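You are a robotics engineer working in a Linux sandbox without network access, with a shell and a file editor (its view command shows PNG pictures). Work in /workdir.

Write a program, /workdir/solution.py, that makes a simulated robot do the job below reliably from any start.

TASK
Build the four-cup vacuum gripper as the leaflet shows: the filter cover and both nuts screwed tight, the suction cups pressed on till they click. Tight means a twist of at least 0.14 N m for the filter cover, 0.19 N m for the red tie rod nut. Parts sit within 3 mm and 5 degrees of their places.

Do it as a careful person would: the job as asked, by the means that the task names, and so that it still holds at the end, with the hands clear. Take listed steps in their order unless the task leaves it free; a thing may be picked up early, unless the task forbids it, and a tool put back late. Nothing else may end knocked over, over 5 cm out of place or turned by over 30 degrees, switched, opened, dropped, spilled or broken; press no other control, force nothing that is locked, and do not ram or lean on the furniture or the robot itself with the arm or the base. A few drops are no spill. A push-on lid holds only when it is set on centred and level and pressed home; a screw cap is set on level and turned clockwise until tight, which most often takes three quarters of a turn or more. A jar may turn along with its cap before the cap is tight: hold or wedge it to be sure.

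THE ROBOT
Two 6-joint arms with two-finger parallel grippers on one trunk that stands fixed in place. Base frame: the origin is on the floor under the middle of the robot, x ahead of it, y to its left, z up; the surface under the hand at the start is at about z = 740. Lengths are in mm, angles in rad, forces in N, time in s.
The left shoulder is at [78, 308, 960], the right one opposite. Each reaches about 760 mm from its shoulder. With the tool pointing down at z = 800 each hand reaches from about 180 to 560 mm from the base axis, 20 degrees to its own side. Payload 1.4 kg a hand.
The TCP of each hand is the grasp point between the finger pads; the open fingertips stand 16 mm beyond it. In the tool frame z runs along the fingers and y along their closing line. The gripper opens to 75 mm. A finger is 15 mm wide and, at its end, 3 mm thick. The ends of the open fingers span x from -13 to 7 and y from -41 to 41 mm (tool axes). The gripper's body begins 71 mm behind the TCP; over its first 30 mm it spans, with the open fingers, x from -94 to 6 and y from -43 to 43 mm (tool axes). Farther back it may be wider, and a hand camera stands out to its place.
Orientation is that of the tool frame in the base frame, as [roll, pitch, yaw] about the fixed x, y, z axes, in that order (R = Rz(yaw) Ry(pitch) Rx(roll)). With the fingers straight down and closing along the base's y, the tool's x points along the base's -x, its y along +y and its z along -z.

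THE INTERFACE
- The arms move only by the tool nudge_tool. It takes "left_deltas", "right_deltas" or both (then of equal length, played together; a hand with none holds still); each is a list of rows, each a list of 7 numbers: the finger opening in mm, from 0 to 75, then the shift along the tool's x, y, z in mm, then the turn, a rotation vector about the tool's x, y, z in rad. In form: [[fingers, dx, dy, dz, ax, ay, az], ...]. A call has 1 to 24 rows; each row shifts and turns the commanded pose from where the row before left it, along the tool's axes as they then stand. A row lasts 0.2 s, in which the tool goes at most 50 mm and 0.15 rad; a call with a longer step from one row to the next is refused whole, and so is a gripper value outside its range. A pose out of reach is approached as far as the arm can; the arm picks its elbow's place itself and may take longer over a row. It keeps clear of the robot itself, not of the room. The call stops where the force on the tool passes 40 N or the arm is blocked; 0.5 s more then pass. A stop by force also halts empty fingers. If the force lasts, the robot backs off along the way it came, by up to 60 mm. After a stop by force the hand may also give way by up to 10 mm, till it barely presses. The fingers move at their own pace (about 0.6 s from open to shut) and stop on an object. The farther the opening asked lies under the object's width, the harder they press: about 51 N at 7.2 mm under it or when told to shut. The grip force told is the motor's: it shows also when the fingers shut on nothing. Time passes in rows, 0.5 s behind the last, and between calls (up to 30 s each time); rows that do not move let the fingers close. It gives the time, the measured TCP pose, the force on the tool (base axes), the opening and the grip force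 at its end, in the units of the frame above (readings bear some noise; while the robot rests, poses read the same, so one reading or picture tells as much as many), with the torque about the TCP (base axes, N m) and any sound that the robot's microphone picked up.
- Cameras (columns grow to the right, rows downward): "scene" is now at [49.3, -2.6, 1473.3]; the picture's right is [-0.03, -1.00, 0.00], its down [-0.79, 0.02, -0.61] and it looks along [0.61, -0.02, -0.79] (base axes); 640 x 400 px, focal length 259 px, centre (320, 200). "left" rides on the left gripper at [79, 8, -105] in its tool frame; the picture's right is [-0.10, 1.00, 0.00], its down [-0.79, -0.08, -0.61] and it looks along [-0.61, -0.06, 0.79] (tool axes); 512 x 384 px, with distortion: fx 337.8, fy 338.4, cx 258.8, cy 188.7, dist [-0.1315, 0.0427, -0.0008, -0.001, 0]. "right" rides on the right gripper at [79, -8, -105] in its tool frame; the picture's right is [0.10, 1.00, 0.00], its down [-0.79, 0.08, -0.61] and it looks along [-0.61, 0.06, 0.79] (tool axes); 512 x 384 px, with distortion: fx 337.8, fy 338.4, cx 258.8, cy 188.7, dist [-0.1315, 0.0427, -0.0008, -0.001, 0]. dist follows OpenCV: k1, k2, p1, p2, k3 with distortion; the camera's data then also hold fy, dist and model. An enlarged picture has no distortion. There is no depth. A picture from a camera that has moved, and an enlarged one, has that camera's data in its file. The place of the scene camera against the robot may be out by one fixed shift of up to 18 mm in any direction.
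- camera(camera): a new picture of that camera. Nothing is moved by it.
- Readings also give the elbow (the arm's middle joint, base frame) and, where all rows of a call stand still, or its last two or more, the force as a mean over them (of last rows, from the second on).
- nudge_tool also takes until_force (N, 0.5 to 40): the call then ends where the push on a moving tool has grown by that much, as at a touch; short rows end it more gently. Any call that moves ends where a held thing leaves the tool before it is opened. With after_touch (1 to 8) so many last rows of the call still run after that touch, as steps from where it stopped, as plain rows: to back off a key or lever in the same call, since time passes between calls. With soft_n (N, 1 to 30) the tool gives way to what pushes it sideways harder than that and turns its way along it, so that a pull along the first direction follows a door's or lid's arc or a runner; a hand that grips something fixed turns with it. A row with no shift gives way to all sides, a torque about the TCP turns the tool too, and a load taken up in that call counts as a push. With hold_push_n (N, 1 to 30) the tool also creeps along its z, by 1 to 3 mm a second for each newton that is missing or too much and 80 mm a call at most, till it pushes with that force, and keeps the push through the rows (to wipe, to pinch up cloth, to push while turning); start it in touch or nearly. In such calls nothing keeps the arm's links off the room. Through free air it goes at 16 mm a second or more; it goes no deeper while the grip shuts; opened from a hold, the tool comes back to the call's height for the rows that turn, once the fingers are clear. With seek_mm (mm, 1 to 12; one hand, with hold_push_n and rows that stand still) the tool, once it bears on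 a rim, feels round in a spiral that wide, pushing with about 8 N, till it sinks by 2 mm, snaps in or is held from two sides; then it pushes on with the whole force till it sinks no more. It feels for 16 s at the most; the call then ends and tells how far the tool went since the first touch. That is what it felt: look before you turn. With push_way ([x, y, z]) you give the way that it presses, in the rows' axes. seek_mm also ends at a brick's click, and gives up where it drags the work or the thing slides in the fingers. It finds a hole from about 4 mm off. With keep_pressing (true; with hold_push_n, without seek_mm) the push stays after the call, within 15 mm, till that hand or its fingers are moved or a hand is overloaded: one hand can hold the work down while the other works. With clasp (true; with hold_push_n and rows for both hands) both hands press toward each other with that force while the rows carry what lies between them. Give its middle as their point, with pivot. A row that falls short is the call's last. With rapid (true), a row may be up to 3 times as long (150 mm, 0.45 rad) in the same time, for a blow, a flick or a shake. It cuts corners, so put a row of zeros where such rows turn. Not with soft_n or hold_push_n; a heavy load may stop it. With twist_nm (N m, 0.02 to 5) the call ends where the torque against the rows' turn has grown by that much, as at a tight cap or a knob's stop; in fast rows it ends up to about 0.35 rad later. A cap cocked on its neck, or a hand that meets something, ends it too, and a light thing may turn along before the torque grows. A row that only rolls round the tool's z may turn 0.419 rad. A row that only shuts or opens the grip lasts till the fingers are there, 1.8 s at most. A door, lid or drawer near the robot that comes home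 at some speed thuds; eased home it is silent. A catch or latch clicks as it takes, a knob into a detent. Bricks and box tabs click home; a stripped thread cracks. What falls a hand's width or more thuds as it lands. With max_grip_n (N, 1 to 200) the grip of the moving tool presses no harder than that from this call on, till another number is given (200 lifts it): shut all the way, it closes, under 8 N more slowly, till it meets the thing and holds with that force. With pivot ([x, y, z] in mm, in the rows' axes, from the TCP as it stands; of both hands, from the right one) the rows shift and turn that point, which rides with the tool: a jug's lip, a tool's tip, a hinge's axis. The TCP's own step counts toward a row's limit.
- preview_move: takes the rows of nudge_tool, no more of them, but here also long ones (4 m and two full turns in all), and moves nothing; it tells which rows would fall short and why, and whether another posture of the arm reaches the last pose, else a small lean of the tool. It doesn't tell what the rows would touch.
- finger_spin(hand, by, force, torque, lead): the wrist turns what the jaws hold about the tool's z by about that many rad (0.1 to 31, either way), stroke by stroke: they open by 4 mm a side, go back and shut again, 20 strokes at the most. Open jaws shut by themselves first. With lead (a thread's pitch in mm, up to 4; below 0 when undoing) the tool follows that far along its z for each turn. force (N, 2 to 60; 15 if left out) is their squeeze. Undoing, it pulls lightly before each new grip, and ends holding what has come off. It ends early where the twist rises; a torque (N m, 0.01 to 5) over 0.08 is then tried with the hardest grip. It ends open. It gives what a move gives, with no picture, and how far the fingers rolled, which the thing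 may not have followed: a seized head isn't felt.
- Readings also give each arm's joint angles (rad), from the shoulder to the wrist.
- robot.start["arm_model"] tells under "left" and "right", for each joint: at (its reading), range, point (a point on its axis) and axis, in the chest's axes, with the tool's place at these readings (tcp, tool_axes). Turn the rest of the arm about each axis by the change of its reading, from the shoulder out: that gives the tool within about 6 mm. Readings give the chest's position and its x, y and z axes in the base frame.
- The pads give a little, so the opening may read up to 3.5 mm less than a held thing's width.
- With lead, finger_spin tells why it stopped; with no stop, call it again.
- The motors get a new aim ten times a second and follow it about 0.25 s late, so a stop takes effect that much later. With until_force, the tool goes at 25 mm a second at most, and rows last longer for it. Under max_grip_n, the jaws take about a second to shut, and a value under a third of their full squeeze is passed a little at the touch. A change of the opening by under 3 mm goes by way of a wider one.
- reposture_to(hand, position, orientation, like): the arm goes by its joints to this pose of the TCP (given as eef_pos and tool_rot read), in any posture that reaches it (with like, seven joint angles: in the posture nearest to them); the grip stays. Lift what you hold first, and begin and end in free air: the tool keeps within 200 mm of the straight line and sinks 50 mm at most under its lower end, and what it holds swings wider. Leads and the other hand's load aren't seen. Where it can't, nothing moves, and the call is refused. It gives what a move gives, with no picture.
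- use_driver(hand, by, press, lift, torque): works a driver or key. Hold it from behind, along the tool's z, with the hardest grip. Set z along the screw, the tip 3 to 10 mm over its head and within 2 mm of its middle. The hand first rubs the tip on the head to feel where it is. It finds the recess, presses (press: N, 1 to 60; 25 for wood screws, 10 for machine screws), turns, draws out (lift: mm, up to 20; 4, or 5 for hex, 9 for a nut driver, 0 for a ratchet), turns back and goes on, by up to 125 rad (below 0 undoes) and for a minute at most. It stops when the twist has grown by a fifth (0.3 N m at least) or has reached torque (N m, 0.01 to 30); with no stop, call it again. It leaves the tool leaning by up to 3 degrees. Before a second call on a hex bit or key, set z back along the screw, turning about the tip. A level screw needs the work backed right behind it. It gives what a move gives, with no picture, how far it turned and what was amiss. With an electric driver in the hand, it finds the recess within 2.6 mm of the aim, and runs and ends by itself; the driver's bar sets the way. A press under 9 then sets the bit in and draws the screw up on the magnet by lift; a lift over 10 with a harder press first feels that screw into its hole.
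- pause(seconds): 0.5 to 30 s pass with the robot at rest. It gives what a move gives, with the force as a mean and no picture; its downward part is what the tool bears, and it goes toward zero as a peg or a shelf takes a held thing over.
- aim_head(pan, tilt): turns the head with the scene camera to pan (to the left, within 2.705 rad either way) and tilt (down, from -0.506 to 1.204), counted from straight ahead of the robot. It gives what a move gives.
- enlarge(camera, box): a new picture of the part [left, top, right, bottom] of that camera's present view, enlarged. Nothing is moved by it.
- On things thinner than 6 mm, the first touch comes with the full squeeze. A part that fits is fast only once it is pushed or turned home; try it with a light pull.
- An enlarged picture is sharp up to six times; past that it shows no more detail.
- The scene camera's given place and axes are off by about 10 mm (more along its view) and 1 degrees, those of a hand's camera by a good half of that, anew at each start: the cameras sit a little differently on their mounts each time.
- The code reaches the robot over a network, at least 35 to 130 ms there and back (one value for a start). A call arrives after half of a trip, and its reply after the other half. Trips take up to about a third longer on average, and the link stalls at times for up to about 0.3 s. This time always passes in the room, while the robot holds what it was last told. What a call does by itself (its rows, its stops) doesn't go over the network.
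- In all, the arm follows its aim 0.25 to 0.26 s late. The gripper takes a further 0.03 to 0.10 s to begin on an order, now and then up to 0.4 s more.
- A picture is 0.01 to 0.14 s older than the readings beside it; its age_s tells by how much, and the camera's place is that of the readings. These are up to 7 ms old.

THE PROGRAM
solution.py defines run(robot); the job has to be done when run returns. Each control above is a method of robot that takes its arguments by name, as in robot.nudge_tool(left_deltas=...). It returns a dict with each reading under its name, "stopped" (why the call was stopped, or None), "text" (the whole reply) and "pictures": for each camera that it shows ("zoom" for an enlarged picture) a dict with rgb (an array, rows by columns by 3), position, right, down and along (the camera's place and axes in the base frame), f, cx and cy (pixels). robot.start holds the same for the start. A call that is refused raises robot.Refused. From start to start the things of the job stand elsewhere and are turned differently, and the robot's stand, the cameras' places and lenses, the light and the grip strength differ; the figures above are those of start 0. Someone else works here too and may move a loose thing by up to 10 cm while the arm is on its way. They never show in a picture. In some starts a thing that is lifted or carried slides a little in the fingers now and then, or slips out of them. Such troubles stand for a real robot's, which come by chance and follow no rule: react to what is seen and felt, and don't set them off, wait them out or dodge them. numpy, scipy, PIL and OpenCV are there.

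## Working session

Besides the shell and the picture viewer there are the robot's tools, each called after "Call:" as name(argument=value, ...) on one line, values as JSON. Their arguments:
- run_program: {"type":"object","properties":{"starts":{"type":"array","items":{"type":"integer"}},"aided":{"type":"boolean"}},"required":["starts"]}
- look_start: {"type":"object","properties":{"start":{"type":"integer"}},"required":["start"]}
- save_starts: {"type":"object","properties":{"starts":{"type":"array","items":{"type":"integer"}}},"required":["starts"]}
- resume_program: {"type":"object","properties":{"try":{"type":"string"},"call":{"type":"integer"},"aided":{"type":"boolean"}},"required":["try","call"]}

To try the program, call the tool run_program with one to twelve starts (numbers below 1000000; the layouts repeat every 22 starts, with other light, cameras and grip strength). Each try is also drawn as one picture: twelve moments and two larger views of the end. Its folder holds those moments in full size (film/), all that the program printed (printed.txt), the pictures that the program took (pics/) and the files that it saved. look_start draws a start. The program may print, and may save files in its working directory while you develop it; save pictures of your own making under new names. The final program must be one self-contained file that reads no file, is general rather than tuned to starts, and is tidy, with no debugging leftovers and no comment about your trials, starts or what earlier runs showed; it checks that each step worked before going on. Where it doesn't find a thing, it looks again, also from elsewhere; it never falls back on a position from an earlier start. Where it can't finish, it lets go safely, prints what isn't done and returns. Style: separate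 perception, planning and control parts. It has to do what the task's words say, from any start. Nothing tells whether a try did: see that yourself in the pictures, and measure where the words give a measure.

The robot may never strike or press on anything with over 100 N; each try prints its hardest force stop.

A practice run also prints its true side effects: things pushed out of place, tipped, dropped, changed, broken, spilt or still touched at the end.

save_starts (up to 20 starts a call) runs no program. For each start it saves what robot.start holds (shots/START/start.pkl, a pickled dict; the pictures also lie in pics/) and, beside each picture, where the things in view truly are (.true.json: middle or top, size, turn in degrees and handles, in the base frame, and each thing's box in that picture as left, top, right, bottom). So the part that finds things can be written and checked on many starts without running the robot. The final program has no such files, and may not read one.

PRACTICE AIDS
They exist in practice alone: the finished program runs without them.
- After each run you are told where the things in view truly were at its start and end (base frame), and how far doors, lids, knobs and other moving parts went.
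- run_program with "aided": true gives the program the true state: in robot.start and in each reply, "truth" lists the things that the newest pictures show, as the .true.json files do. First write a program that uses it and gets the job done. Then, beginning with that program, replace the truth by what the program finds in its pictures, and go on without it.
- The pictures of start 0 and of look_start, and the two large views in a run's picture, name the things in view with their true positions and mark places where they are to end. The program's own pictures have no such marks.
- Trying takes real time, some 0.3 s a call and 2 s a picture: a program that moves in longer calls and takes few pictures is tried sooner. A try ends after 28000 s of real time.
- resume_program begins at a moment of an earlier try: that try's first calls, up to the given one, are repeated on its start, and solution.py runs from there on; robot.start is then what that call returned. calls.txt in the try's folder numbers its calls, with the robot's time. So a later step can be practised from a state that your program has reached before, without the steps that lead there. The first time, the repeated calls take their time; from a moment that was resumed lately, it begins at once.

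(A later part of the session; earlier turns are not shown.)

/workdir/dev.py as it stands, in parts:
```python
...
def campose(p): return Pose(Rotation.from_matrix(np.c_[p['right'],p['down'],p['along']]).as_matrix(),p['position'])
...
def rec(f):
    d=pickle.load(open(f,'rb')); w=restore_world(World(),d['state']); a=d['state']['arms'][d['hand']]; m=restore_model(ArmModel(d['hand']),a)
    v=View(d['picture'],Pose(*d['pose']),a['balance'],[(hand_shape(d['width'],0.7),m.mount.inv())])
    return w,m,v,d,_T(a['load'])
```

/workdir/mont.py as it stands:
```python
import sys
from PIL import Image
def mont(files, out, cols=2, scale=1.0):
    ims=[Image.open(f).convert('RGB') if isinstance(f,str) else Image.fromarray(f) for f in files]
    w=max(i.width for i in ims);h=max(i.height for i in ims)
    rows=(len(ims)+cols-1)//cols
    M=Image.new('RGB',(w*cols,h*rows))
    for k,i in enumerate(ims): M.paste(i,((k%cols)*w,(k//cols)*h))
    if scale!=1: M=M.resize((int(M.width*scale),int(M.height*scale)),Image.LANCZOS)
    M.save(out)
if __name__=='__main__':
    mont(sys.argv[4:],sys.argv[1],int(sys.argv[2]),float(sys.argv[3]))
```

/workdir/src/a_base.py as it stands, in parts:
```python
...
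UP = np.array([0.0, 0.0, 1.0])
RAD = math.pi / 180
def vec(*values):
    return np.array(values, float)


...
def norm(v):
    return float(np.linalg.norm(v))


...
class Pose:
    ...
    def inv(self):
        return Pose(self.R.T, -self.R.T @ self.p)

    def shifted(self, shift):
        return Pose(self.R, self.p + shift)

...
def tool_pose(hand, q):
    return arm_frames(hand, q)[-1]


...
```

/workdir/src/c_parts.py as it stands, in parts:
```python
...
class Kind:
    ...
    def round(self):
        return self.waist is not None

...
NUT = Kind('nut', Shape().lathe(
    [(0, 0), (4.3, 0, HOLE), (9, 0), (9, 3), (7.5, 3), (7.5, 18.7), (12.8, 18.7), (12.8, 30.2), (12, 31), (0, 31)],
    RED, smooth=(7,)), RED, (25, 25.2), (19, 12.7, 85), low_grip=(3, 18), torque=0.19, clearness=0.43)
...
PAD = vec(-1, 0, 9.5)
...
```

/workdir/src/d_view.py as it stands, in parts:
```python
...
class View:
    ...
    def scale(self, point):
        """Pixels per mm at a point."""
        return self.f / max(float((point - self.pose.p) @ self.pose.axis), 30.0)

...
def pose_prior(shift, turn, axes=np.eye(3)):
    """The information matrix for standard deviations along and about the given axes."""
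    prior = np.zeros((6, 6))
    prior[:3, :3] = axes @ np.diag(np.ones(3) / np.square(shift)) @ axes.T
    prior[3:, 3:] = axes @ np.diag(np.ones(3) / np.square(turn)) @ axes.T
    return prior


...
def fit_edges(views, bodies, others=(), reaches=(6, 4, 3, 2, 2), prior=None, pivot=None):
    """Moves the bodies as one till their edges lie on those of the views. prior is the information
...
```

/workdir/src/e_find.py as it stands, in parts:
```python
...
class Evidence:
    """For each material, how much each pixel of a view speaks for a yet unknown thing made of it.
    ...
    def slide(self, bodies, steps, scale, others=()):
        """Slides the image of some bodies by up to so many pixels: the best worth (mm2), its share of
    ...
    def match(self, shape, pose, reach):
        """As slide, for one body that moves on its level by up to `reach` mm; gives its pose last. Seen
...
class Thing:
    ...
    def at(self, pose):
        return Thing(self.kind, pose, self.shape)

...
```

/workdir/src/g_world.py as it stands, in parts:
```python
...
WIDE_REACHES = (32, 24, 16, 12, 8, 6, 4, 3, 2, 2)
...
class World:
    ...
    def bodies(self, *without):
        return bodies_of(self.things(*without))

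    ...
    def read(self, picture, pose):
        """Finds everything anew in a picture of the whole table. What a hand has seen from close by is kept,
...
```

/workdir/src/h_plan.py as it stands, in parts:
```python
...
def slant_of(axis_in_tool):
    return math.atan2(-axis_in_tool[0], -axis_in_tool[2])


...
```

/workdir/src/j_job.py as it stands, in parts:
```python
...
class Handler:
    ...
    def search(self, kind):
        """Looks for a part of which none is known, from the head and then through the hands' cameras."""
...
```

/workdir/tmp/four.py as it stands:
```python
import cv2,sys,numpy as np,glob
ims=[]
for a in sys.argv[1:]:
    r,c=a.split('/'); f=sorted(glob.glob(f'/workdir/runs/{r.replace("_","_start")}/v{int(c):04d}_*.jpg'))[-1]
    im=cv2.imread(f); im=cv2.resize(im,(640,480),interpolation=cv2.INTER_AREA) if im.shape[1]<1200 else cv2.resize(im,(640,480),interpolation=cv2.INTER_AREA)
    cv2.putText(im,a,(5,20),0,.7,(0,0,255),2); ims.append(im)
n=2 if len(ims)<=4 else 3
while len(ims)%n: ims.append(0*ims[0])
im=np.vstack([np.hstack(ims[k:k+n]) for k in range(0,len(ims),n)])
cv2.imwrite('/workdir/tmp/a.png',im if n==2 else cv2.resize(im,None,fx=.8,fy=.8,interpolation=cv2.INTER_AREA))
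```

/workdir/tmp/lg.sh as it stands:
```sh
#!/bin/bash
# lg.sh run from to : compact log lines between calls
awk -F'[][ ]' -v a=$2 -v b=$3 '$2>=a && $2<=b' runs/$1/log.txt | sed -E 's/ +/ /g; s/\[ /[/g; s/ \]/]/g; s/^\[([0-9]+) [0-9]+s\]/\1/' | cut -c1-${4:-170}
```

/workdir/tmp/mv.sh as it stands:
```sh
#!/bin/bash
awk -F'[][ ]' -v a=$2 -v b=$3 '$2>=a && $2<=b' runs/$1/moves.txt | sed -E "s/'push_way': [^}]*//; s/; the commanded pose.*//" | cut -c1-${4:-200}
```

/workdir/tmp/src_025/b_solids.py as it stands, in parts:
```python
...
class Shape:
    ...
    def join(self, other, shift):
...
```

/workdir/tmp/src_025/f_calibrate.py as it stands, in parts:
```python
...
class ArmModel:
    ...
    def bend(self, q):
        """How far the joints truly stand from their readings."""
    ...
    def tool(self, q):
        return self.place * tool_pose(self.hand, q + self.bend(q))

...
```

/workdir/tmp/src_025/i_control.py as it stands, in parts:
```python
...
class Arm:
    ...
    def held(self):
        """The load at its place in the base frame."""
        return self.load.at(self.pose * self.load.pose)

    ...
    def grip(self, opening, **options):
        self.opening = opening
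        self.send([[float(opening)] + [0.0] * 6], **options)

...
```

```bash
cd /workdir && tmp/lg.sh 026_start28 536 560; tmp/mv.sh 026_start28 544 555 150;  tmp/lg.sh 026_start28 1160 1182;  tmp/lg.sh 026_start28 1395 1440 | head -20
```

```text
538 assembly 0.71 583 [-0.56 1. 1.22] [-0. -0.2 0.1] TRUE[1.6 -20. -1.2] tilt0 yaw-117.0
539 load 0.52 [0.8 -0.26 0.08] [0. -0. -0.] at [2.82 -0.26 12.02] 16.1 TRUE[1.1 -17.2 -5.8] tilt1 yaw-162.0
542 before [0. -1.25 0.] [-0.43 -0.91 3.89] [-0.2 -0.2 0.1]
543 tap [-0.09 -0.49 2.7] [-0.2 -0.2 -0.] [-1.5, -1.1, 2.7]
547 assembly 0.67 618 [-0.55 2.25 0.84] [-0. -0.1 0.1] TRUE[2. -22.2 -0.8] tilt0 yaw-117.0
548 load 0.57 [-0.21 0.17 0.04] [-0. -0. 0.] at [2.62 -0.08 12.06] 16.1 TRUE[1.8 -19.1 -6.7] tilt3 yaw-162.0
549 again [14.6 18.26 1.96] [3.9 -3. 0.1]
552 again [8.89 11.14 -3.12] [2.6 -1.8 -0.1]
553 again [6.96 9.77 -3.02] [2.1 -1.5 -0.]
554 SETBACK a pose is out of reach
557 load 0.54 [-0.05 -0.03 0.05] [-0. -0.1 0.] at [2.57 -0.11 12.11] 16.1 TRUE[30.8 24.8 24.2] tilt7 yaw-177.0
557 put down 0.0
558 again [2.93 1.8 2.93] [0.5 -0.6 0.]
[544 870.5] nudge r 4  p [393.2, 103.1, 852.5] F [-0.7, -0.4, -1.0] T [0.03, -0.04, 0.02] w 16.1 41.2 
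[545 872.5] nudge r 7  p [405.1, 118.4, 862.1] F [-8.0, -11.0, -1.3] T [0.27, -0.17, 0.0] w 16.1 41.5 
[546 874.3] nudge r 5  p [397.9, 114.2, 880.3] F [0.4, -0.7, -1.2] T [0.23, -0.2, 0.0] w 16.1 40.9 
[549 876.9] nudge r 5  p [378.4, 86.9, 852.4] F [1.6, 2.5, 0.1] T [0.08, -0.08, -0.03] w 16.1 41.1 
[550 879.8] nudge r 11  p [394.0, 104.5, 855.9] F [-2.6, -2.9, 0.1] T [0.22, -0.15, -0.03] w 16.1 41.8 
[551 881.2] nudge r 4  p [393.0, 106.2, 855.9] F [-0.1, 0.0, -1.7] T [0.15, -0.14, 0.02] w 16.1 41.1 
[552 882.6] nudge r 4  p [384.1, 94.1, 851.9] F [0.8, 2.3, 1.5] T [0.02, -0.03, 0.02] w 16.1 41.5 
[553 884.8] nudge r 7  p [386.1, 95.5, 852.1] F [3.3, 3.2, 3.1] T [-0.01, 0.02, -0.03] w 16.1 41.8 
[554 886.6] nudge r 6  p [388.7, 100.1, 852.4] F [-0.9, -0.7, 0.7] T [0.02, 0.01, -0.01] w 16.1 41.2 
[555 887.4] nudge r 1  p [388.7, 100.1, 852.4] F [-0.37, -0.73, 0.11] T [0.01, -0.05, -0.01] w 16.1 41.4 
1162 at grip [-0.14 -0.47 -1.58] [0.2 0.1 0.2]
1165 load 0.6 [0.53 -0.05 0.41] [0.1 -0.3 0.] at [-0.16 -0.05 9.48] 25.0 TRUE[7.6 -13.6 -1.3] tilt1 yaw34.0
1168 assembly 0.77 680 [0.72 0.91 0.48] [-0.1 -0. 0.2] TRUE[5.3 -13.5 -0.5] tilt0 yaw-118.0
1170 assembly 0.79 685 [-0.19 0.03 0.47] [-0. 0. 0.] TRUE[5.5 -13.5 -0.5] tilt0 yaw-118.0
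1171 load 0.59 [0.07 0.02 -0.11] [0.1 -0. 0.] at [-0.09 -0.03 9.37] 25.0 TRUE[5. -12.7 -1.8] tilt1 yaw-161.0
1174 before [0. 0. 0.] [0.94 -0.05 5.44] [-0. -0.1 0.]
1175 tap [0.9 1.75 12.41] [0.5 -0.6 0.1] [0.3, 1.4, 4.9]
1176 seek [1.41 2.19 11.71] [-0.4 -1.2 -1.1] [-1.0, -0.2, 6.6] 
1177 SETBACK a pose is out of reach
1180 load 0.61 [-0.1 0.03 0.09] [-0.2 -0.1 -0.] at [-0.18 0. 9.46] 25.0 TRUE[4.9 -13.6 -2.9] tilt1 yaw-176.0
1180 put down 0.0
1395 load 0.67 [1.31 -0.11 -0.18] [0.7 -0. 0.] at [1.5 -0.11 7.48] 30.7 
1397 assembly 0.79 502 [-0.03 -0.24 0.56] [-0.1 -0.2 0.2] TRUE[5.3 -12.8 -0.6] tilt0 yaw-119.0
1399 assembly 0.81 521 [0.13 0.55 0.41] [-0.1 -0.3 0.] TRUE[5.2 -13.3 -0.4] tilt0 yaw-119.0
1400 load 0.69 [0.07 0.02 -0.14] [-0. 0.1 -0.] at [1.58 -0.09 7.33] 30.7 
1403 before [0. 0. 0.] [0.56 0.36 2.33] [0. 0. -0.]
1404 tap [0.28 0.26 0.85] [-0.1 0. -0.] [-0.3, 0.1, 1.5] 
1405 seek [-0.7 -0.03 0.14] [-0.2 0.2 -0.1] [-0.7, -0.8, 0.0] 
1409 assembly 0.77 773 [-0.16 0. 0.35] [-0. -0.3 -0.1] TRUE[5.3 -13.3 -0.4] tilt0 yaw-119.0
1409 VERIFY suction cup 0.6 0.91 
1409 CHECKPOINT before suction cup -120.0
1409 PLAN suction cup [578.61 1.81 752.5] l dir-30 lean30 sl30 op49 > l dir45 lean30 sl30 op49 1.4 final
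1411 sight suction cup 0.54 0.72 [-8.53 7.8 -0.89] [-0.2 -0.2 -0.] 
1412 again [-6.08 5.43 -15.66] [0.9 2.2 0.]
1413 again [-4.07 4.11 -13.31] [1. 1.4 0.3]
1415 SETBACK the hand does not get where it should
1433 SURVEY missing [] TRUE[5.9 -13.5 -0.] tilt0 yaw-119.0
1433 PLAN suction cup [570.04 9.65 751.61] l dir-60 lean30 sl30 op49 > l dir-90 lean30 sl30 op49 1.4 final
1435 sight suction cup 0.86 0.9 [10.54 -8.19 3.19] [0.3 0.2 0.] 
1438 at grip [-0.87 0.64 0.58] [-0. 0. -0.]
```

```bash
cd /workdir && tmp/lg.sh 026_start47 1210 1243; tmp/lg.sh 026_start47 1455 1492;  ./py tmp/four.py 026_28/1411 026_47/1232 026_47/1483 026_28/557
```

```text
1213 TIGHTEN 9.0 [0.05 0.09 0.13 0.19 0.24 0.25 0.31 0.35] [-0.08 -1.33 -1.53] [-0.8 0.6 3.4] 
1218 assembly 0.71 530 [-5.45 1.59 -0.] [-0. -0.1 -3.4] TRUE[-12.9 -1. 0.] tilt0 yaw-119.0
1218 VERIFY nut 1.2 0.77 TRUE[-12.2 -1.2 -0.5] tilt0 yaw149.0
1218 CHECKPOINT before nut 80.0
1218 PLAN nut [443.41 -429.6 755.54] r dir15 lean0 sl0 op42 > r dir105 lean0 sl0 op42 0.4 final
1221 sight nut 0.65 0.84 [0.64 -1.04 1.25] [0.1 -0.1 -0.1] TRUE[-31. 521.7 98.2] tilt0 yaw149.0
1224 at grip [0.39 -0.49 -0.6] [0.2 -0.2 -0.1]
1227 load 0.26 [-0.71 0.47 0.6] [-0.1 5.5 -0.] at [-2.66 0.47 9.04] 24.6 TRUE[-29.5 520.7 63.1] tilt0 yaw149.0
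1229 assembly 0.75 1080 [-0.07 -0.32 0.57] [-0. -0.1 -0.2] TRUE[-12.9 -0.6 -0.6] tilt0 yaw-119.0
1231 assembly 0.8 1097 [1.03 -0.42 1.21] [0. -0.1 -0.2] TRUE[-13.9 -0.1 -1.2] tilt0 yaw-119.0
1232 load 0.28 [-0.22 -0.05 0.07] [-0.1 0.7 0.] at [-2.88 0.43 9.11] 24.6 TRUE[65.2 138. -26.9] tilt0 yaw149.0
1232 SETBACK the nut does not lie in the fingers as it should
1236 load 0.35 [6.81 -0.66 -12.82] [4.5 2.5 -0.2] at [3.94 -0.23 -3.72] 24.6 TRUE[-45.5 184.7 57.3] tilt0 yaw149.0
1236 put down 0.0
1237 again [-0.72 -0.75 -10.12] [-0.7 -0.4 0.3]
1238 again [-0.81 -0.86 -9.83] [-0.5 0.3 0.1]
1240 SETBACK the hand does not get where it should
1242 SETBACK the arm was stopped on its way: stopped in row 13 (right hand): the held thing left the tool; the commanded pose is now the measured one
1455 at grip [-0.34 0.53 -1.] [0.1 0.3 0.1]
1458 load 0.85 [-1.29 0.09 -0.02] [-0.7 0.1 0.] at [-2.71 0.09 9.] 30.7 
1460 assembly 0.79 515 [-0.42 0.55 0.43] [0. 0. -0.1] TRUE[-12.4 -1. -0.4] tilt0 yaw-120.0
1462 assembly 0.76 581 [0.51 0.39 0.24] [-0. -0.1 -0.] TRUE[-12.8 -1.4 -0.2] tilt0 yaw-120.0
1463 load 0.84 [-0.01 -0.01 -0.] [-0. -0. 0.] at [-2.71 0.08 9.] 30.7 
1466 before [0. 0. 0.] [0.05 0.47 2.71] [0. -0.3 -0.]
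1467 tap [1.08 -0.27 1.73] [-0.4 0.1 -0.2] [-0.5, 0.3, 2.0] 
1468 seek [-0.1 -0.64 1.29] [-0.1 -0.1 -0.1] [-0.3, 0.4, -1.1] 
1472 assembly 0.81 823 [-0.01 -0.14 0.36] [0. -0.1 0.1] TRUE[-12.8 -1.2 -0.4] tilt0 yaw-120.0
1472 VERIFY suction cup 0.4 0.81 
1472 CHECKPOINT before suction cup -120.0
1472 PLAN suction cup [719.41 -231.42 752.48] r dir0 lean48 sl48 op49 > r dir0 lean48 sl48 op49 1.8 stop
1474 sight suction cup 0.87 0.75 [2.86 0.52 -3.06] [0. 0.9 -0.1] 
1477 at grip [0.33 0.02 -1.19] [0. 0.3 0.1]
1480 load 0.8 [-0.87 0.01 0.31] [-0.8 0.1 0.1] at [-2.12 0.01 9.22] 30.4 
1483 load 0.83 [0.78 0.59 0.63] [-17.2 -1.4 0.3] at [-1.34 0.6 9.84] 29.8 
1483 put down 0.0
1484 again [-4.96 -5.4 -11.58] [-2.1 0.1 0.]
1489 SETBACK a pose is out of reach
```

View /workdir/tmp/a.png

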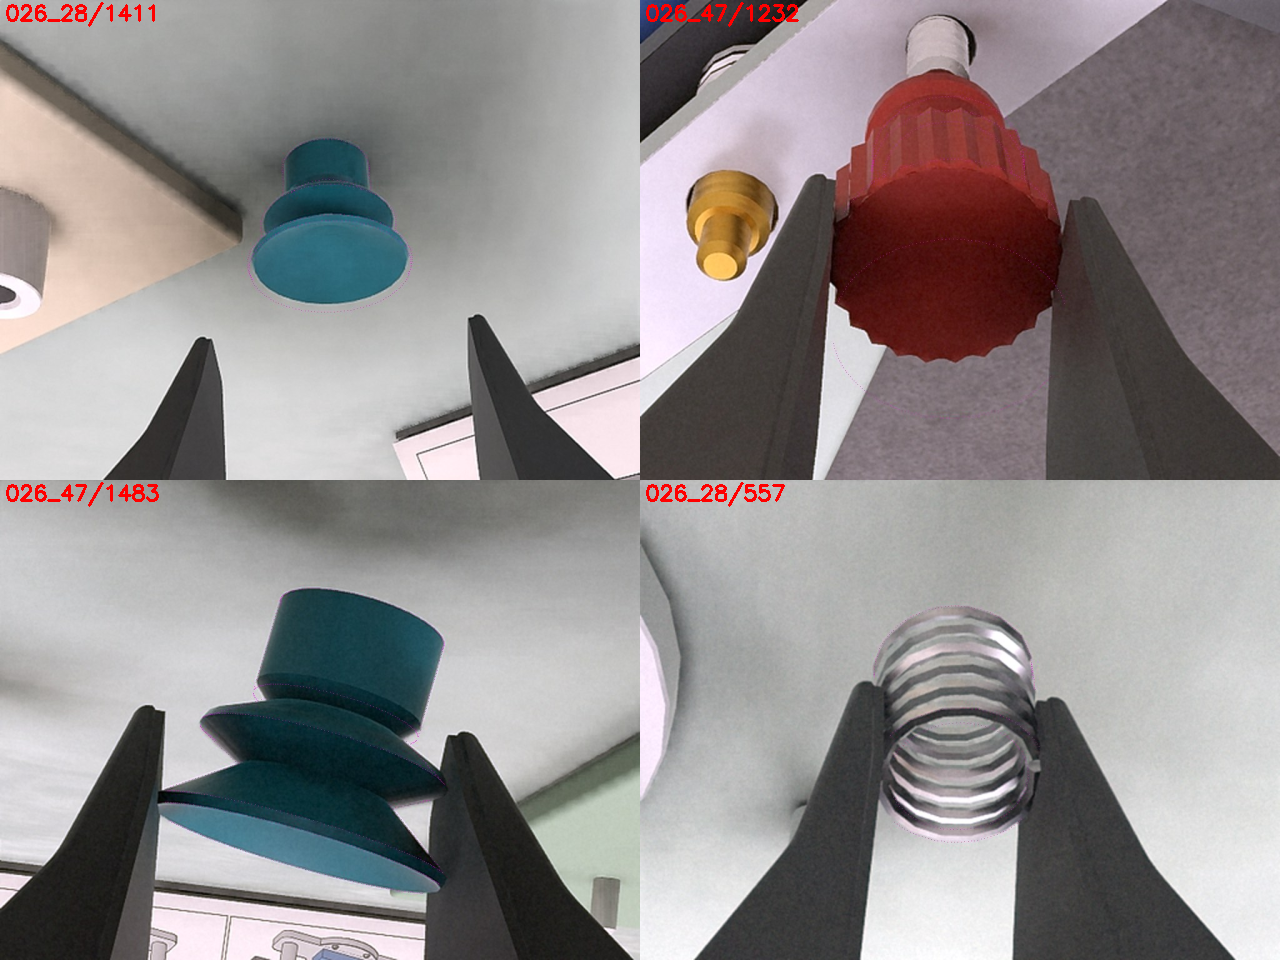

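```bash
cd /workdir && tmp/mv.sh 026_start28 1409 1415 220; cat > tmp/k2.py <<'E'
from dev import *
for f in ('026_start28/v1411_sight','026_start28/v0539_load','026_start28/v0548_load','026_start28/v1171_load','026_start47/v1221_sight','026_start47/v1483_load'):
    w,m,v,d,load=rec(f'runs/{f}.pkl'); print(f,d['hand'],d['q'],m.tool(d['q']).p,m.bend(d['q']))
E
./py tmp/k2.py; cat tmp/stat2.py; ./py tmp/four.py 026_47/1221 026_47/1227 026_28/1435 026_28/1409
```

```text
[1410 2426.6] nudge l 19  p [574.7, -10.3, 798.1] F [4.9, -3.0, -0.8] T [-0.02, 0.02, 0.03] w 48.5 0.1 
[1412 2429.1] nudge l 4  p [576.9, -14.6, 808.4] F [0.8, -0.3, -0.1] T [0.04, 0.0, 0.02] w 48.5 0.1 
[1413 2431.5] nudge l 9  p [574.9, -13.3, 805.9] F [-0.7, 1.2, -0.2] T [-0.01, 0.01, 0.0] w 48.5 0.0 
[1414 2433.5] nudge l 7  p [572.8, -11.7, 798.3] F [0.1, -0.4, 0.1] T [0.01, 0.0, -0.05] w 48.5 0.0 
[1415 2435.4] nudge l 6  p [570.9, -10.9, 815.0] F [0.3, -0.4, -0.2] T [-0.03, -0.02, 0.0] w 48.5 0.2 
026_start28/v1411_sight left [ 0.54  1.21  0.71  0.7   1.55 -0.03] [569.21  11.3  793.67] [0.   0.02 0.01 0.05 0.02 0.06]
026_start28/v0539_load right [ 0.92  1.15  0.52  1.29  1.53 -0.64] [395.62  91.9  853.99] [-0.    0.01  0.02  0.09 -0.02 -0.01]
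026_start28/v0548_load right [ 0.92  1.15  0.44  1.29  1.53 -0.64] [400.55 103.85 870.02] [-0.    0.01  0.02  0.09 -0.02 -0.01]
026_start28/v1171_load right [ 0.96  0.65  1.24  1.13  1.59 -1.92] [372.88  52.49 905.64] [-0.    0.01  0.02  0.09 -0.02 -0.01]
026_start47/v1221_sight right [-0.26  0.81  1.38  1.06  1.56 -0.56] [ 440.94 -429.13  814.39] [ 0.    0.01 -0.03 -0.07  0.01  0.05]
026_start47/v1483_load right [1.17 1.15 0.93 0.76 2.32 0.97] [347.91 187.42 788.21] [ 0.    0.01 -0.03 -0.06  0.    0.05]
import re,glob,sys,collections,numpy as np
C=collections.defaultdict(collections.Counter); E=collections.defaultdict(list)
def arr(s): return np.array(s.split(),float)
for f in sorted(sum([glob.glob(f'/workdir/runs/{r}_*/log.txt') for r in sys.argv[1:]],[])):
    lines=open(f).read().splitlines(); run=f.split('/')[-2]; kind=None
    for i,l in enumerate(lines):
        m=re.search(r'CHECKPOINT before (\D+?) -?\d',l)
        if m: kind=m.group(1); n=0
        if '] before ' in l:
            n+=1; seq=[]
            for l2 in lines[i+1:]:
                w=l2.split('] ',1)[1].split()[0]
                if w not in ('tap','seek','press','TAP','SHORT','turned','pull'): break
                seq.append(w)
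            nxt=[x for x in lines[i+1+len(seq):i+4+len(seq)]]
            ok=any('VERIFY' in x for x in nxt[:2])
            key=('seek' if 'seek' in seq else f'tap{seq.count("TAP") or ""}')+(' ok' if ok else ' FAIL')
            C[kind][key]+=1
            e=arr(re.findall(r'\[([^\[\]]*)\]',l)[2]); E[kind].append((np.hypot(*e[:2]),key))
for k in C: print(k,dict(sorted(C[k].items())))
```

View /workdir/tmp/a.png

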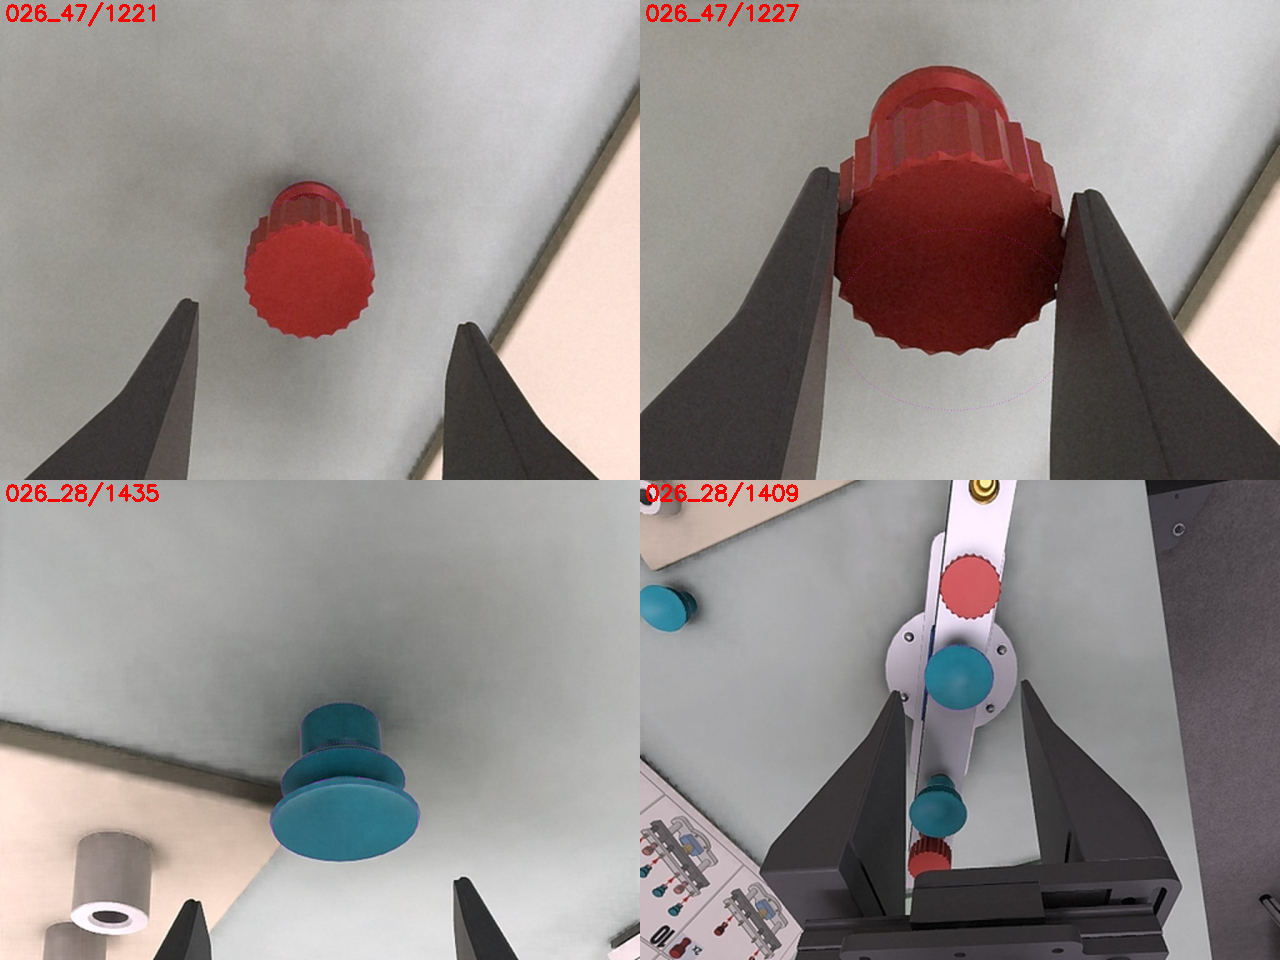

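```bash
cd /workdir && cat > tmp/stat6.py <<'E'
import re,glob,sys,pickle,numpy as np,collections
rows=[]
for d in sorted(sum([glob.glob(f'/workdir/runs/{r}_*') for r in sys.argv[1:]],[])):
    L=open(d+'/log.txt').read().splitlines()
    for i,l in enumerate(L):
        m=re.match(r'\[(\d+) \d+s\] (sight|load) ',l)
        if not m: continue
        nxt=[]
        for l2 in L[i+1:i+6]:
            w=l2.split('] ',1)[1].split()[0]
            if w in('sight','load','assembly','PLAN'): break
            nxt.append(l2)
        t=' '.join(nxt)
        if not any(k in t for k in('again','at grip','before','put down')): continue
        try: q=pickle.load(open(f'{d}/v{int(m.group(1)):04d}_{m.group(2)}.pkl','rb'))['q']
        except Exception: continue
        errs=[np.linalg.norm(np.array(x.split(),float)) for x in re.findall(r'again \[([^\]]*)\]',t)]
        rows.append((*q,max(errs,default=0),'before' in t))
R=np.array(rows); np.save('/workdir/tmp/stat6.npy',R)
for lo,hi in zip([0,.5,.6,.7,.8,.9,1.0,1.2,1.5,2],[.5,.6,.7,.8,.9,1.0,1.2,1.5,2,3]):
    s=R[(R[:,2]>=lo)&(R[:,2]<hi)]
    if len(s): print(lo,hi,len(s),'again %.2f'%np.mean(s[:,6]>0),'big %.2f'%np.mean(s[:,6]>8),'seating',int(s[:,7].sum()))
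print(R[R[:,6]>8].round(2))
E
python3 tmp/stat6.py 025 026; cat tmp/osc.py | head -30
```

```text
0 0.5 5 again 0.40 big 0.40 seating 0
0.5 0.6 10 again 0.50 big 0.00 seating 3
0.6 0.7 30 again 0.47 big 0.13 seating 1
0.7 0.8 54 again 0.44 big 0.06 seating 5
0.8 0.9 71 again 0.21 big 0.03 seating 11
0.9 1.0 73 again 0.19 big 0.04 seating 17
1.0 1.2 191 again 0.09 big 0.00 seating 50
1.2 1.5 342 again 0.05 big 0.01 seating 189
1.5 2 527 again 0.04 big 0.00 seating 331
2 3 190 again 0.02 big 0.01 seating 51
[[ 3.100e-01  1.220e+00  6.600e-01  1.080e+00  9.000e-01 -1.300e+00
   1.123e+01  0.000e+00]
 [ 4.500e-01  1.320e+00  6.800e-01  1.300e-01  1.490e+00 -5.000e-02
   1.044e+01  0.000e+00]
 [ 1.130e+00  9.400e-01  9.700e-01  6.300e-01  1.310e+00 -3.200e-01
   1.363e+01  1.000e+00]
 [ 8.900e-01  9.600e-01  9.600e-01  7.200e-01  1.570e+00  1.400e-01
   8.580e+00  1.000e+00]
 [-3.300e-01  5.000e-01  2.130e+00 -1.000e-01  1.340e+00 -2.400e-01
   1.738e+01  0.000e+00]
 [ 1.110e+00  6.300e-01  1.460e+00  9.900e-01  1.700e+00 -1.480e+00
   1.136e+01  1.000e+00]
 [ 2.000e-02  1.370e+00  4.700e-01  4.900e-01  1.340e+00 -5.000e-01
   8.620e+00  0.000e+00]
 [ 4.300e-01  1.210e+00  6.200e-01  9.600e-01  1.520e+00 -5.000e-02
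   1.182e+01  0.000e+00]
 [-3.500e-01  1.130e+00  7.800e-01  6.600e-01  1.520e+00 -8.000e-02
   9.470e+00  0.000e+00]
 [ 9.200e-01  1.150e+00  4.400e-01  1.290e+00  1.530e+00 -6.400e-01
   2.346e+01  0.000e+00]
 [ 5.400e-01  1.210e+00  7.100e-01  7.000e-01  1.550e+00 -3.000e-02
   1.765e+01  0.000e+00]
 [ 4.400e-01  1.090e+00  8.200e-01  6.900e-01  1.510e+00 -1.000e-01
   8.020e+00  0.000e+00]
 [-7.000e-02  1.150e+00  7.200e-01  1.130e+00  1.410e+00  1.870e+00
   1.076e+01  0.000e+00]
 [ 4.100e-01  1.090e+00  8.700e-01  9.400e-01  1.130e+00 -1.140e+00
   1.193e+01  0.000e+00]
 [ 4.000e-01  1.260e+00  6.300e-01  3.800e-01  1.700e+00  6.000e-02
   8.860e+00  0.000e+00]
 [ 3.600e-01  8.300e-01  1.380e+00  1.020e+00  1.550e+00  1.620e+00
   1.017e+01  0.000e+00]
 [ 1.170e+00  1.150e+00  9.300e-01  7.600e-01  2.320e+00  9.700e-01
   1.371e+01  0.000e+00]]
import re,glob,numpy as np,sys
rows=[]
for f in glob.glob(f'runs/{sys.argv[1]}_start*/moves.txt'):
    prev=None;pp=None
    for l in open(f):
        m=re.match(r'\[(\d+) ([\d.]+)\] nudge (\w) (\d+) (\{.*?\})? p \[(.*?)\].* w (\S+)',l)
        if not m: prev=None; continue
        cur=(int(m[1]),m[3],int(m[4]),m[5],np.array(m[6].split(','),float),float(m[7]))
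        if prev and pp and cur[2]==1 and cur[3] and prev[1]==cur[1]==pp[1] and prev[0]==cur[0]-1 and prev[2]<8:
            sh=np.array([60,300 if cur[1]=='l' else -300]); r=np.linalg.norm(cur[4][:2]-sh)
            rows.append((r,prev[2],(prev[4]-pp[4])[2],*(cur[4]-prev[4]),cur[1]=='l'))
        pp,prev=prev,cur
a=np.array(rows)
for lo,hi in ((150,300),(300,380),(380,450),(450,520),(520,580),(580,750)):
  for dl,dh in ((-99,-13),(-13,-3)):
    s=a[(a[:,0]>=lo)&(a[:,0]<hi)&(a[:,2]>dl)&(a[:,2]<=dh)]
    if len(s): print(lo,hi,'drop',dl,dh,len(s),'dz pct',np.percentile(s[:,5],[0,10,50,90,100]).round(1),'dxy max',np.abs(s[:,3:5]).max().round(1))
```

```bash
cd /workdir && cat > tmp/k3.py <<'E'
from dev import *
out=[]
for r in ('026_start28','026_start47'):
    M={}
    for f in sorted(glob.glob(f'runs/{r}/v*_sight.pkl')+glob.glob(f'runs/{r}/v*_load.pkl')):
        d=pickle.load(open(f,'rb')); p=d['picture']; h=d['hand']
        rel=tool_pose(h,d['q']).inv()*campose(p); M.setdefault(h,[]).append((f[-14:],rel.p,d['q'][2],p.get('age_s')))
    for h,v in M.items():
        med=np.median([x[1] for x in v],0); e=np.array([norm(x[1]-med) for x in v])
        print(r,h,len(v),np.percentile(e,[50,90,100]),[(v[k][0],round(e[k],1),round(v[k][2],2)) for k in np.argsort(-e)[:3]])
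E
./py tmp/k3.py; sed -n 1400,1416p runs/026_start28/calls.txt | cut -c1-150
```

```text
026_start28 left 76 [0.53 1.43 6.11] [('1411_sight.pkl', np.float64(6.1), np.float64(0.71)), ('v1371_load.pkl', np.float64(2.5), np.float64(1.38)), ('v0468_load.pkl', np.float64(2.0), np.float64(1.56))]
026_start28 right 39 [0.52 1.16 3.11] [('v0557_load.pkl', np.float64(3.1), np.float64(1.53)), ('1187_sight.pkl', np.float64(2.5), np.float64(0.95)), ('0489_sight.pkl', np.float64(2.1), np.float64(1.18))]
026_start47 left 91 [0.43 1.01 1.48] [('v0885_load.pkl', np.float64(1.5), np.float64(1.54)), ('0520_sight.pkl', np.float64(1.5), np.float64(1.34)), ('v0136_load.pkl', np.float64(1.5), np.float64(1.72))]
026_start47 right 44 [0.4  0.97 1.78] [('v0934_load.pkl', np.float64(1.8), np.float64(1.58)), ('v1483_load.pkl', np.float64(1.6), np.float64(0.93)), ('v1232_load.pkl', np.float64(1.4), np.float64(1.47))]
1400 2407.7 s enlarge
1401 2409.6 s nudge_tool
1402 2411.0 s nudge_tool
1403 2412.5 s nudge_tool
1404 2414.5 s nudge_tool
1405 2416.6 s nudge_tool
1406 2418.1 s nudge_tool
1407 2419.1 s nudge_tool
1408 2421.0 s nudge_tool
1409 2421.1 s enlarge
1410 2426.6 s nudge_tool
1411 2426.7 s enlarge
1412 2429.1 s nudge_tool
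1413 2431.5 s nudge_tool
1414 2433.5 s nudge_tool
1415 2435.4 s nudge_tool
1416 2440.3 s nudge_tool
```

```bash
cd /workdir && cat tmp/reload.py; cat > tmp/k4.py <<'E'
from dev import *
w,m,v,d,load=rec('runs/026_start47/v1227_load.pkl')
tool=m.tool(d['q']); held=load.at(tool*load.pose); pad=tool(PAD)
ev=Evidence(v,4,w.bodies())
t0=time.time(); worth,share,shift=ev.slide([held.body],30,ev.view.scale(pad)); print(worth,share,shift,time.time()-t0, ev.view.scale(pad))
res=[]
for x in range(-8,9,4):
  for z in range(-8,9,4):
    pose=held.pose.shifted(tool.R@(x,0,z))
    fit=fit_edges([v],[(held.shape,pose)],w.bodies(),WIDE_REACHES,0.05*pose_prior((0.8, 0.4, 0.8), vec(0.03, 0.04, 0.01),tool.R),pad)
    P=tool.inv()*fit.motion*pose
    res.append((round(fit.support,2),x,z,P(NUT.grip[0]*UP).round(1),round(slant_of(P.axis)/RAD)))
for r in sorted(res,key=lambda r:-r[0])[:6]: print(r)
print(load.pose(NUT.grip[0]*UP))
E
./py tmp/k4.py
```

```text
import sys; sys.path.insert(0,'/workdir')
from dev import *
import re
ims=[]
for a in sys.argv[1:]:
    r,c=a.split(':')[0].split('/'); run=r.replace('_','_start'); f=f'/workdir/runs/{run}/v{int(c):04d}_load.pkl'
    line=[l for l in open(os.path.dirname(f)+'/log.txt') if l.startswith(f'[{c} ') and '] load' in l][0]
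    w,m,v,d,load=rec(f); tool=m.tool(d['q']); held=load.at(tool*load.pose)
    t0=time.time(); pose,sup=sight_load(v,held,tool,w.bodies()); t=(tool.inv()*held.pose*Pose(None,held.shape.middle)).twist_to(tool.inv()*pose*Pose(None,held.shape.middle))
    true=re.search(r'TRUE\[(.*?)\] (tilt\d+)',line)
    print(a,round(sup,2),t[:3].round(1),(t[3:]/RAD).round(),'%.1fs'%(time.time()-t0),true and ((np.array(true.group(1).split(),float)-(pose(held.shape.middle)-held.middle)).round(1),true.group(2),round(angle_between(pose.axis,UP)/RAD)),flush=True)
    ims.append(cv2.resize(draw(v,[(held.shape,pose)],z=2),(512,384),interpolation=cv2.INTER_AREA))
while len(ims)%3: ims.append(0*ims[0])
cv2.imwrite('/workdir/tmp/a.png',np.vstack([np.hstack(ims[k:k+3]) for k in range(0,len(ims),3)])[...,::-1])
632.9834282156997 0.5371661 [ -1. -10.] 0.012243986129760742 1.9208682546397091
(0.6, 0, 4, array([-2. , -0.1, 18.9]), -1)
(0.6, 0, 8, array([-2.1, -0.1, 19. ]), -1)
(0.6, 4, 0, array([-1.9, -0.1, 18.7]), -1)
(0.6, 4, 4, array([-2. , -0.1, 18.8]), -1)
(0.6, 4, 8, array([-2.1, -0.1, 19. ]), -1)
(0.53, 8, 4, array([-1.3, -0.3, 18.1]), -2)
[-2.66  0.47  9.04]
```

```bash
cd /workdir && cat > tmp/stat7.py <<'E'
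import re,glob,sys,numpy as np
np.set_printoptions(precision=1,suppress=True,linewidth=200)
def arr(s): return np.array(s.split(),float)
kindw=sys.argv[1]; rows=[]
for f in sorted(sum([glob.glob(f'/workdir/runs/{r}_*/log.txt') for r in sys.argv[2:]],[])):
    lines=open(f).read().splitlines(); run=f.split('/')[-2]; kind=None; A=Ld=None
    for i,l in enumerate(lines):
        m=re.search(r'CHECKPOINT before (\D+?) -?\d',l)
        if m: kind=m.group(1); n=0
        t=re.search(r'TRUE\[(.*?)\]',l)
        if '] assembly' in l and t: A=arr(t[1])
        if '] load' in l and t: Ld=arr(t[1])
        if '] before ' in l and kind==kindw and A is not None and Ld is not None and ' tap ' in lines[i+1]:
            n+=1; b=re.findall(r'\[([^\[\]]*)\]',l); tap=arr(re.findall(r'\[([^\[\]]*)\]',lines[i+1])[1])
            ok='SHORT' in lines[i+2] or 'SHORT' in lines[i+3]
            rows.append((n,ok,*(Ld-A),*arr(b[2]),tap[2]))
R=np.array(rows,float)
F=R[R[:,1]==0]; print(len(R),'fails',len(F),'first ok',R[R[:,0]==1][:,1].mean())
print('z err of load: all first',np.percentile(R[R[:,0]==1][:,4],[0,10,50,90,100]),'xy',np.percentile(np.hypot(*R[R[:,0]==1][:,2:4].T),[10,50,90,100]))
print('fit tap z = a*truez+b',np.polyfit(F[:,4],F[:,8],1).round(2),'resid',np.std(F[:,8]+F[:,4]).round(2),np.mean(F[:,8]+F[:,4]).round(2))
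mis=np.hypot(R[:,2]+R[:,5],R[:,3]+R[:,6])
for lo,hi in zip([0,.5,1,1.5,2,2.5,3],[.5,1,1.5,2,2.5,3,9]):
    s=R[(mis>=lo)&(mis<hi)]; print(lo,len(s),round(s[:,1].mean(),2) if len(s) else '',end=' | ')
print(); print('tries',np.bincount(R[R[:,1]==1][:,0].astype(int)))
E
for k in spring plunger "filter element" spacer; do echo $k; python3 tmp/stat7.py "$k" 026; done;  tmp/lg.sh 026_start47 160 260 | grep -vE "CHECK" | head -36
```

```text
spring
115 fails 71 first ok 0.5
z err of load: all first [-2.2 -0.9  0.3  1.3  3.7] xy [0.4 1.1 2.2 7.4]
fit tap z = a*truez+b [-0.8 -0.4] resid 0.68 -0.23
0 9 0.78 | 0.5 19 0.74 | 1 18 0.67 | 1.5 18 0.39 | 2 9 0.11 | 2.5 14 0.07 | 3 25 0.08 | 
tries [ 0 22 13  2  2  0  1  1  0  0  2  0  0  0  0  0  0  0  0  0  1]
plunger
66 fails 16 first ok 0.9069767441860465
z err of load: all first [-1.7 -1.5 -0.8 -0.1  0.2] xy [0.3 0.8 1.8 2.9]
fit tap z = a*truez+b [-0.2 -1.8] resid 1.15 -2.14
0 3 0.67 | 0.5 17 0.71 | 1 14 0.79 | 1.5 17 0.76 | 2 10 1.0 | 2.5 4 0.25 | 3 1 1.0 | 
tries [ 0 39  4  1  1  2  2  0  1]
filter element
24 fails 6 first ok 0.8181818181818182
z err of load: all first [-0.4 -0.2  0.3  0.6  0.6] xy [0.2 0.4 0.6 0.7]
fit tap z = a*truez+b [-0.4 -0.7] resid 0.3 -0.48
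0 6 1.0 | 0.5 4 0.75 | 1 10 0.9 | 1.5 0  | 2 2 0.0 | 2.5 2 0.0 | 3 0  | 
tries [0 9 5 1 0 1 0 1 0 0 1]
spacer
22 fails 0 first ok 1.0
z err of load: all first [-1.7 -0.9  0.5  0.9  1.4] xy [0.4 0.9 1.9 2.2]
161 before [0. 0. 0.] [-1.22 0.49 2.17] [-0.2 0.3 0.2]
162 tap [0.77 -0.24 -4.72] [0.2 -0.1 -0.] [0.0, 0.6, 0.9]
164 SHORT filter element 0.0 [0.78 -0.05 4.42] [-0. -0. -0.2] [0.7, 0.1, 10.9]
168 assembly 0.73 789 [-0.38 -0.57 0.03] [-0. -0.1 -0.1] TRUE[-12.8 -0. -0.] tilt0 yaw-111.0
169 load 0.95 [-0.01 -0.01 -0.01] [-0. 0. -0.] at [-1.82 -0.12 4.16] 16.0 TRUE[-12.7 -0.3 0.6] tilt0 yaw-69.0
172 before [0.5 -0.25 0.] [-0.33 0.34 3.02] [-0.1 0.2 -0.1]
173 tap [-0.48 0.46 -7.08] [0.5 0.4 -0.2] [-0.8, 1.5, 0.0]
175 SHORT filter element 0.0 [0.07 0.65 4.51] [-0.1 -0. -0.1] [-0.3, 0.9, 10.2]
179 assembly 0.72 801 [-0.25 -0.39 -0.03] [-0. -0.1 0.] TRUE[-12.5 0.4 0.] tilt0 yaw-111.0
180 load 0.96 [0.57 0.01 -0.] [-0.3 -0. -0.] at [-1.25 -0.1 4.15] 15.8 TRUE[-12.2 0.5 0.7] tilt0 yaw-72.0
183 before [0.75 -0.5 0.] [0.84 -0.45 4.38] [-0.2 -0. 0.1]
184 tap [0.53 -0.35 -1.62] [0.2 0.2 -0.2] [-1.1, 2.1, 2.5]
185 seek [0.34 -0.4 -9.07] [0.4 1.3 -0.5] [-3.0, 3.0, 5.0] 
187 SHORT filter element 0.0 [0.3 0.02 4.5] [-0.2 0. -0.1] [0.0, 0.9, 10.1]
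191 assembly 0.72 801 [-0.13 0.15 0.1] [-0. -0.1 -0.1] TRUE[-12.4 0.2 -0.1] tilt0 yaw-111.0
192 load 0.95 [-0.03 -0. 0.08] [-0.1 0. -0.] at [-1.28 -0.11 4.23] 15.8 TRUE[-12.3 -0.1 0.6] tilt0 yaw-72.0
195 before [-0.5 -1.5 0.] [0.38 -1.07 2.74] [0. -0.1 0.1]
196 tap [0.5 -0.18 -1.06] [-0. -0. -0.] [-0.2, 0.0, 3.4]
197 seek [2.35 1.32 -1.46] [-1.5 1.1 -0.2] [1.2, -1.3, 5.6] 
201 assembly 0.73 802 [0.05 -0.2 0.14] [-0. -0.1 -0.] TRUE[-12.4 0.4 -0.1] tilt0 yaw-111.0
202 load 0.95 [0.03 0.01 -0.07] [0.1 0. 0.] at [-1.25 -0.1 4.16] 15.8 TRUE[-12.6 0.2 0.4] tilt0 yaw-73.0
205 before [0.75 1.25 0.] [0.15 1.24 3.46] [0.2 0.4 -0.]
206 tap [0.85 -0.87 -4.91] [-0.2 -0.2 0.] [-0.4, 0.2, -0.3]
208 SHORT filter element 0.0 [0.97 -0.3 4.02] [-0. -0.1 0.1] [0.2, -0.2, 10.3]
212 assembly 0.72 796 [0.03 0.09 0.08] [-0. -0.1 0.1] TRUE[-12.5 0.4 -0.1] tilt0 yaw-111.0
213 load 0.95 [0.02 0. -0.01] [-0. -0. -0.] at [-1.23 -0.1 4.15] 15.8 TRUE[-12.7 0.3 0.1] tilt0 yaw-73.0
214 again [-2.55 -0.19 -3.17] [0.5 0.6 -0.1]
217 before [-1.25 -1.25 0.] [-1.8 -1.24 2.56] [0.1 0.2 -0.]
218 tap [0.12 -0.68 -0.89] [-0.1 -0.2 -0.] [0.8, -0.3, 3.2]
219 seek [2.52 1.65 -2.03] [-1.6 0.5 0.3] [-1.9, 1.2, 4.1] 
223 assembly 0.72 803 [-0.05 0.07 0.03] [-0. -0.1 0.] TRUE[-12.4 0.3 -0.] tilt0 yaw-111.0
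224 load 0.95 [-0.04 -0.01 0.01] [0. 0.1 -0.] at [-1.26 -0.11 4.16] 15.8 TRUE[-13.2 0.1 0.5] tilt0 yaw-73.0
227 before [1.75 0.75 0.] [0.81 1.33 3.22] [0.1 0.1 -0.]
228 tap [-1. -0.2 -8.26] [0.1 0.2 -0.1] [-1.1, 1.3, 0.7]
230 SHORT filter element 0.0 [-0.45 0.64 4.32] [-0.1 -0.1 -0.] [-0.2, -1.0, 10.0]
234 assembly 0.72 803 [0.14 -0.23 0.1] [-0. -0.1 0.1] TRUE[-12.6 0.5 -0.1] tilt0 yaw-111.0Traceback (most recent call last):
  File "/workdir/tmp/stat7.py", line 20, in <module>
    print('fit tap z = a*truez+b',np.polyfit(F[:,4],F[:,8],1).round(2),'resid',np.std(F[:,8]+F[:,4]).round(2),np.mean(F[:,8]+F[:,4]).round(2))
                                  ~~~~~~~~~~^^^^^^^^^^^^^^^^^
    raise TypeError("expected non-empty vector for x")
TypeError: expected non-empty vector for x
```

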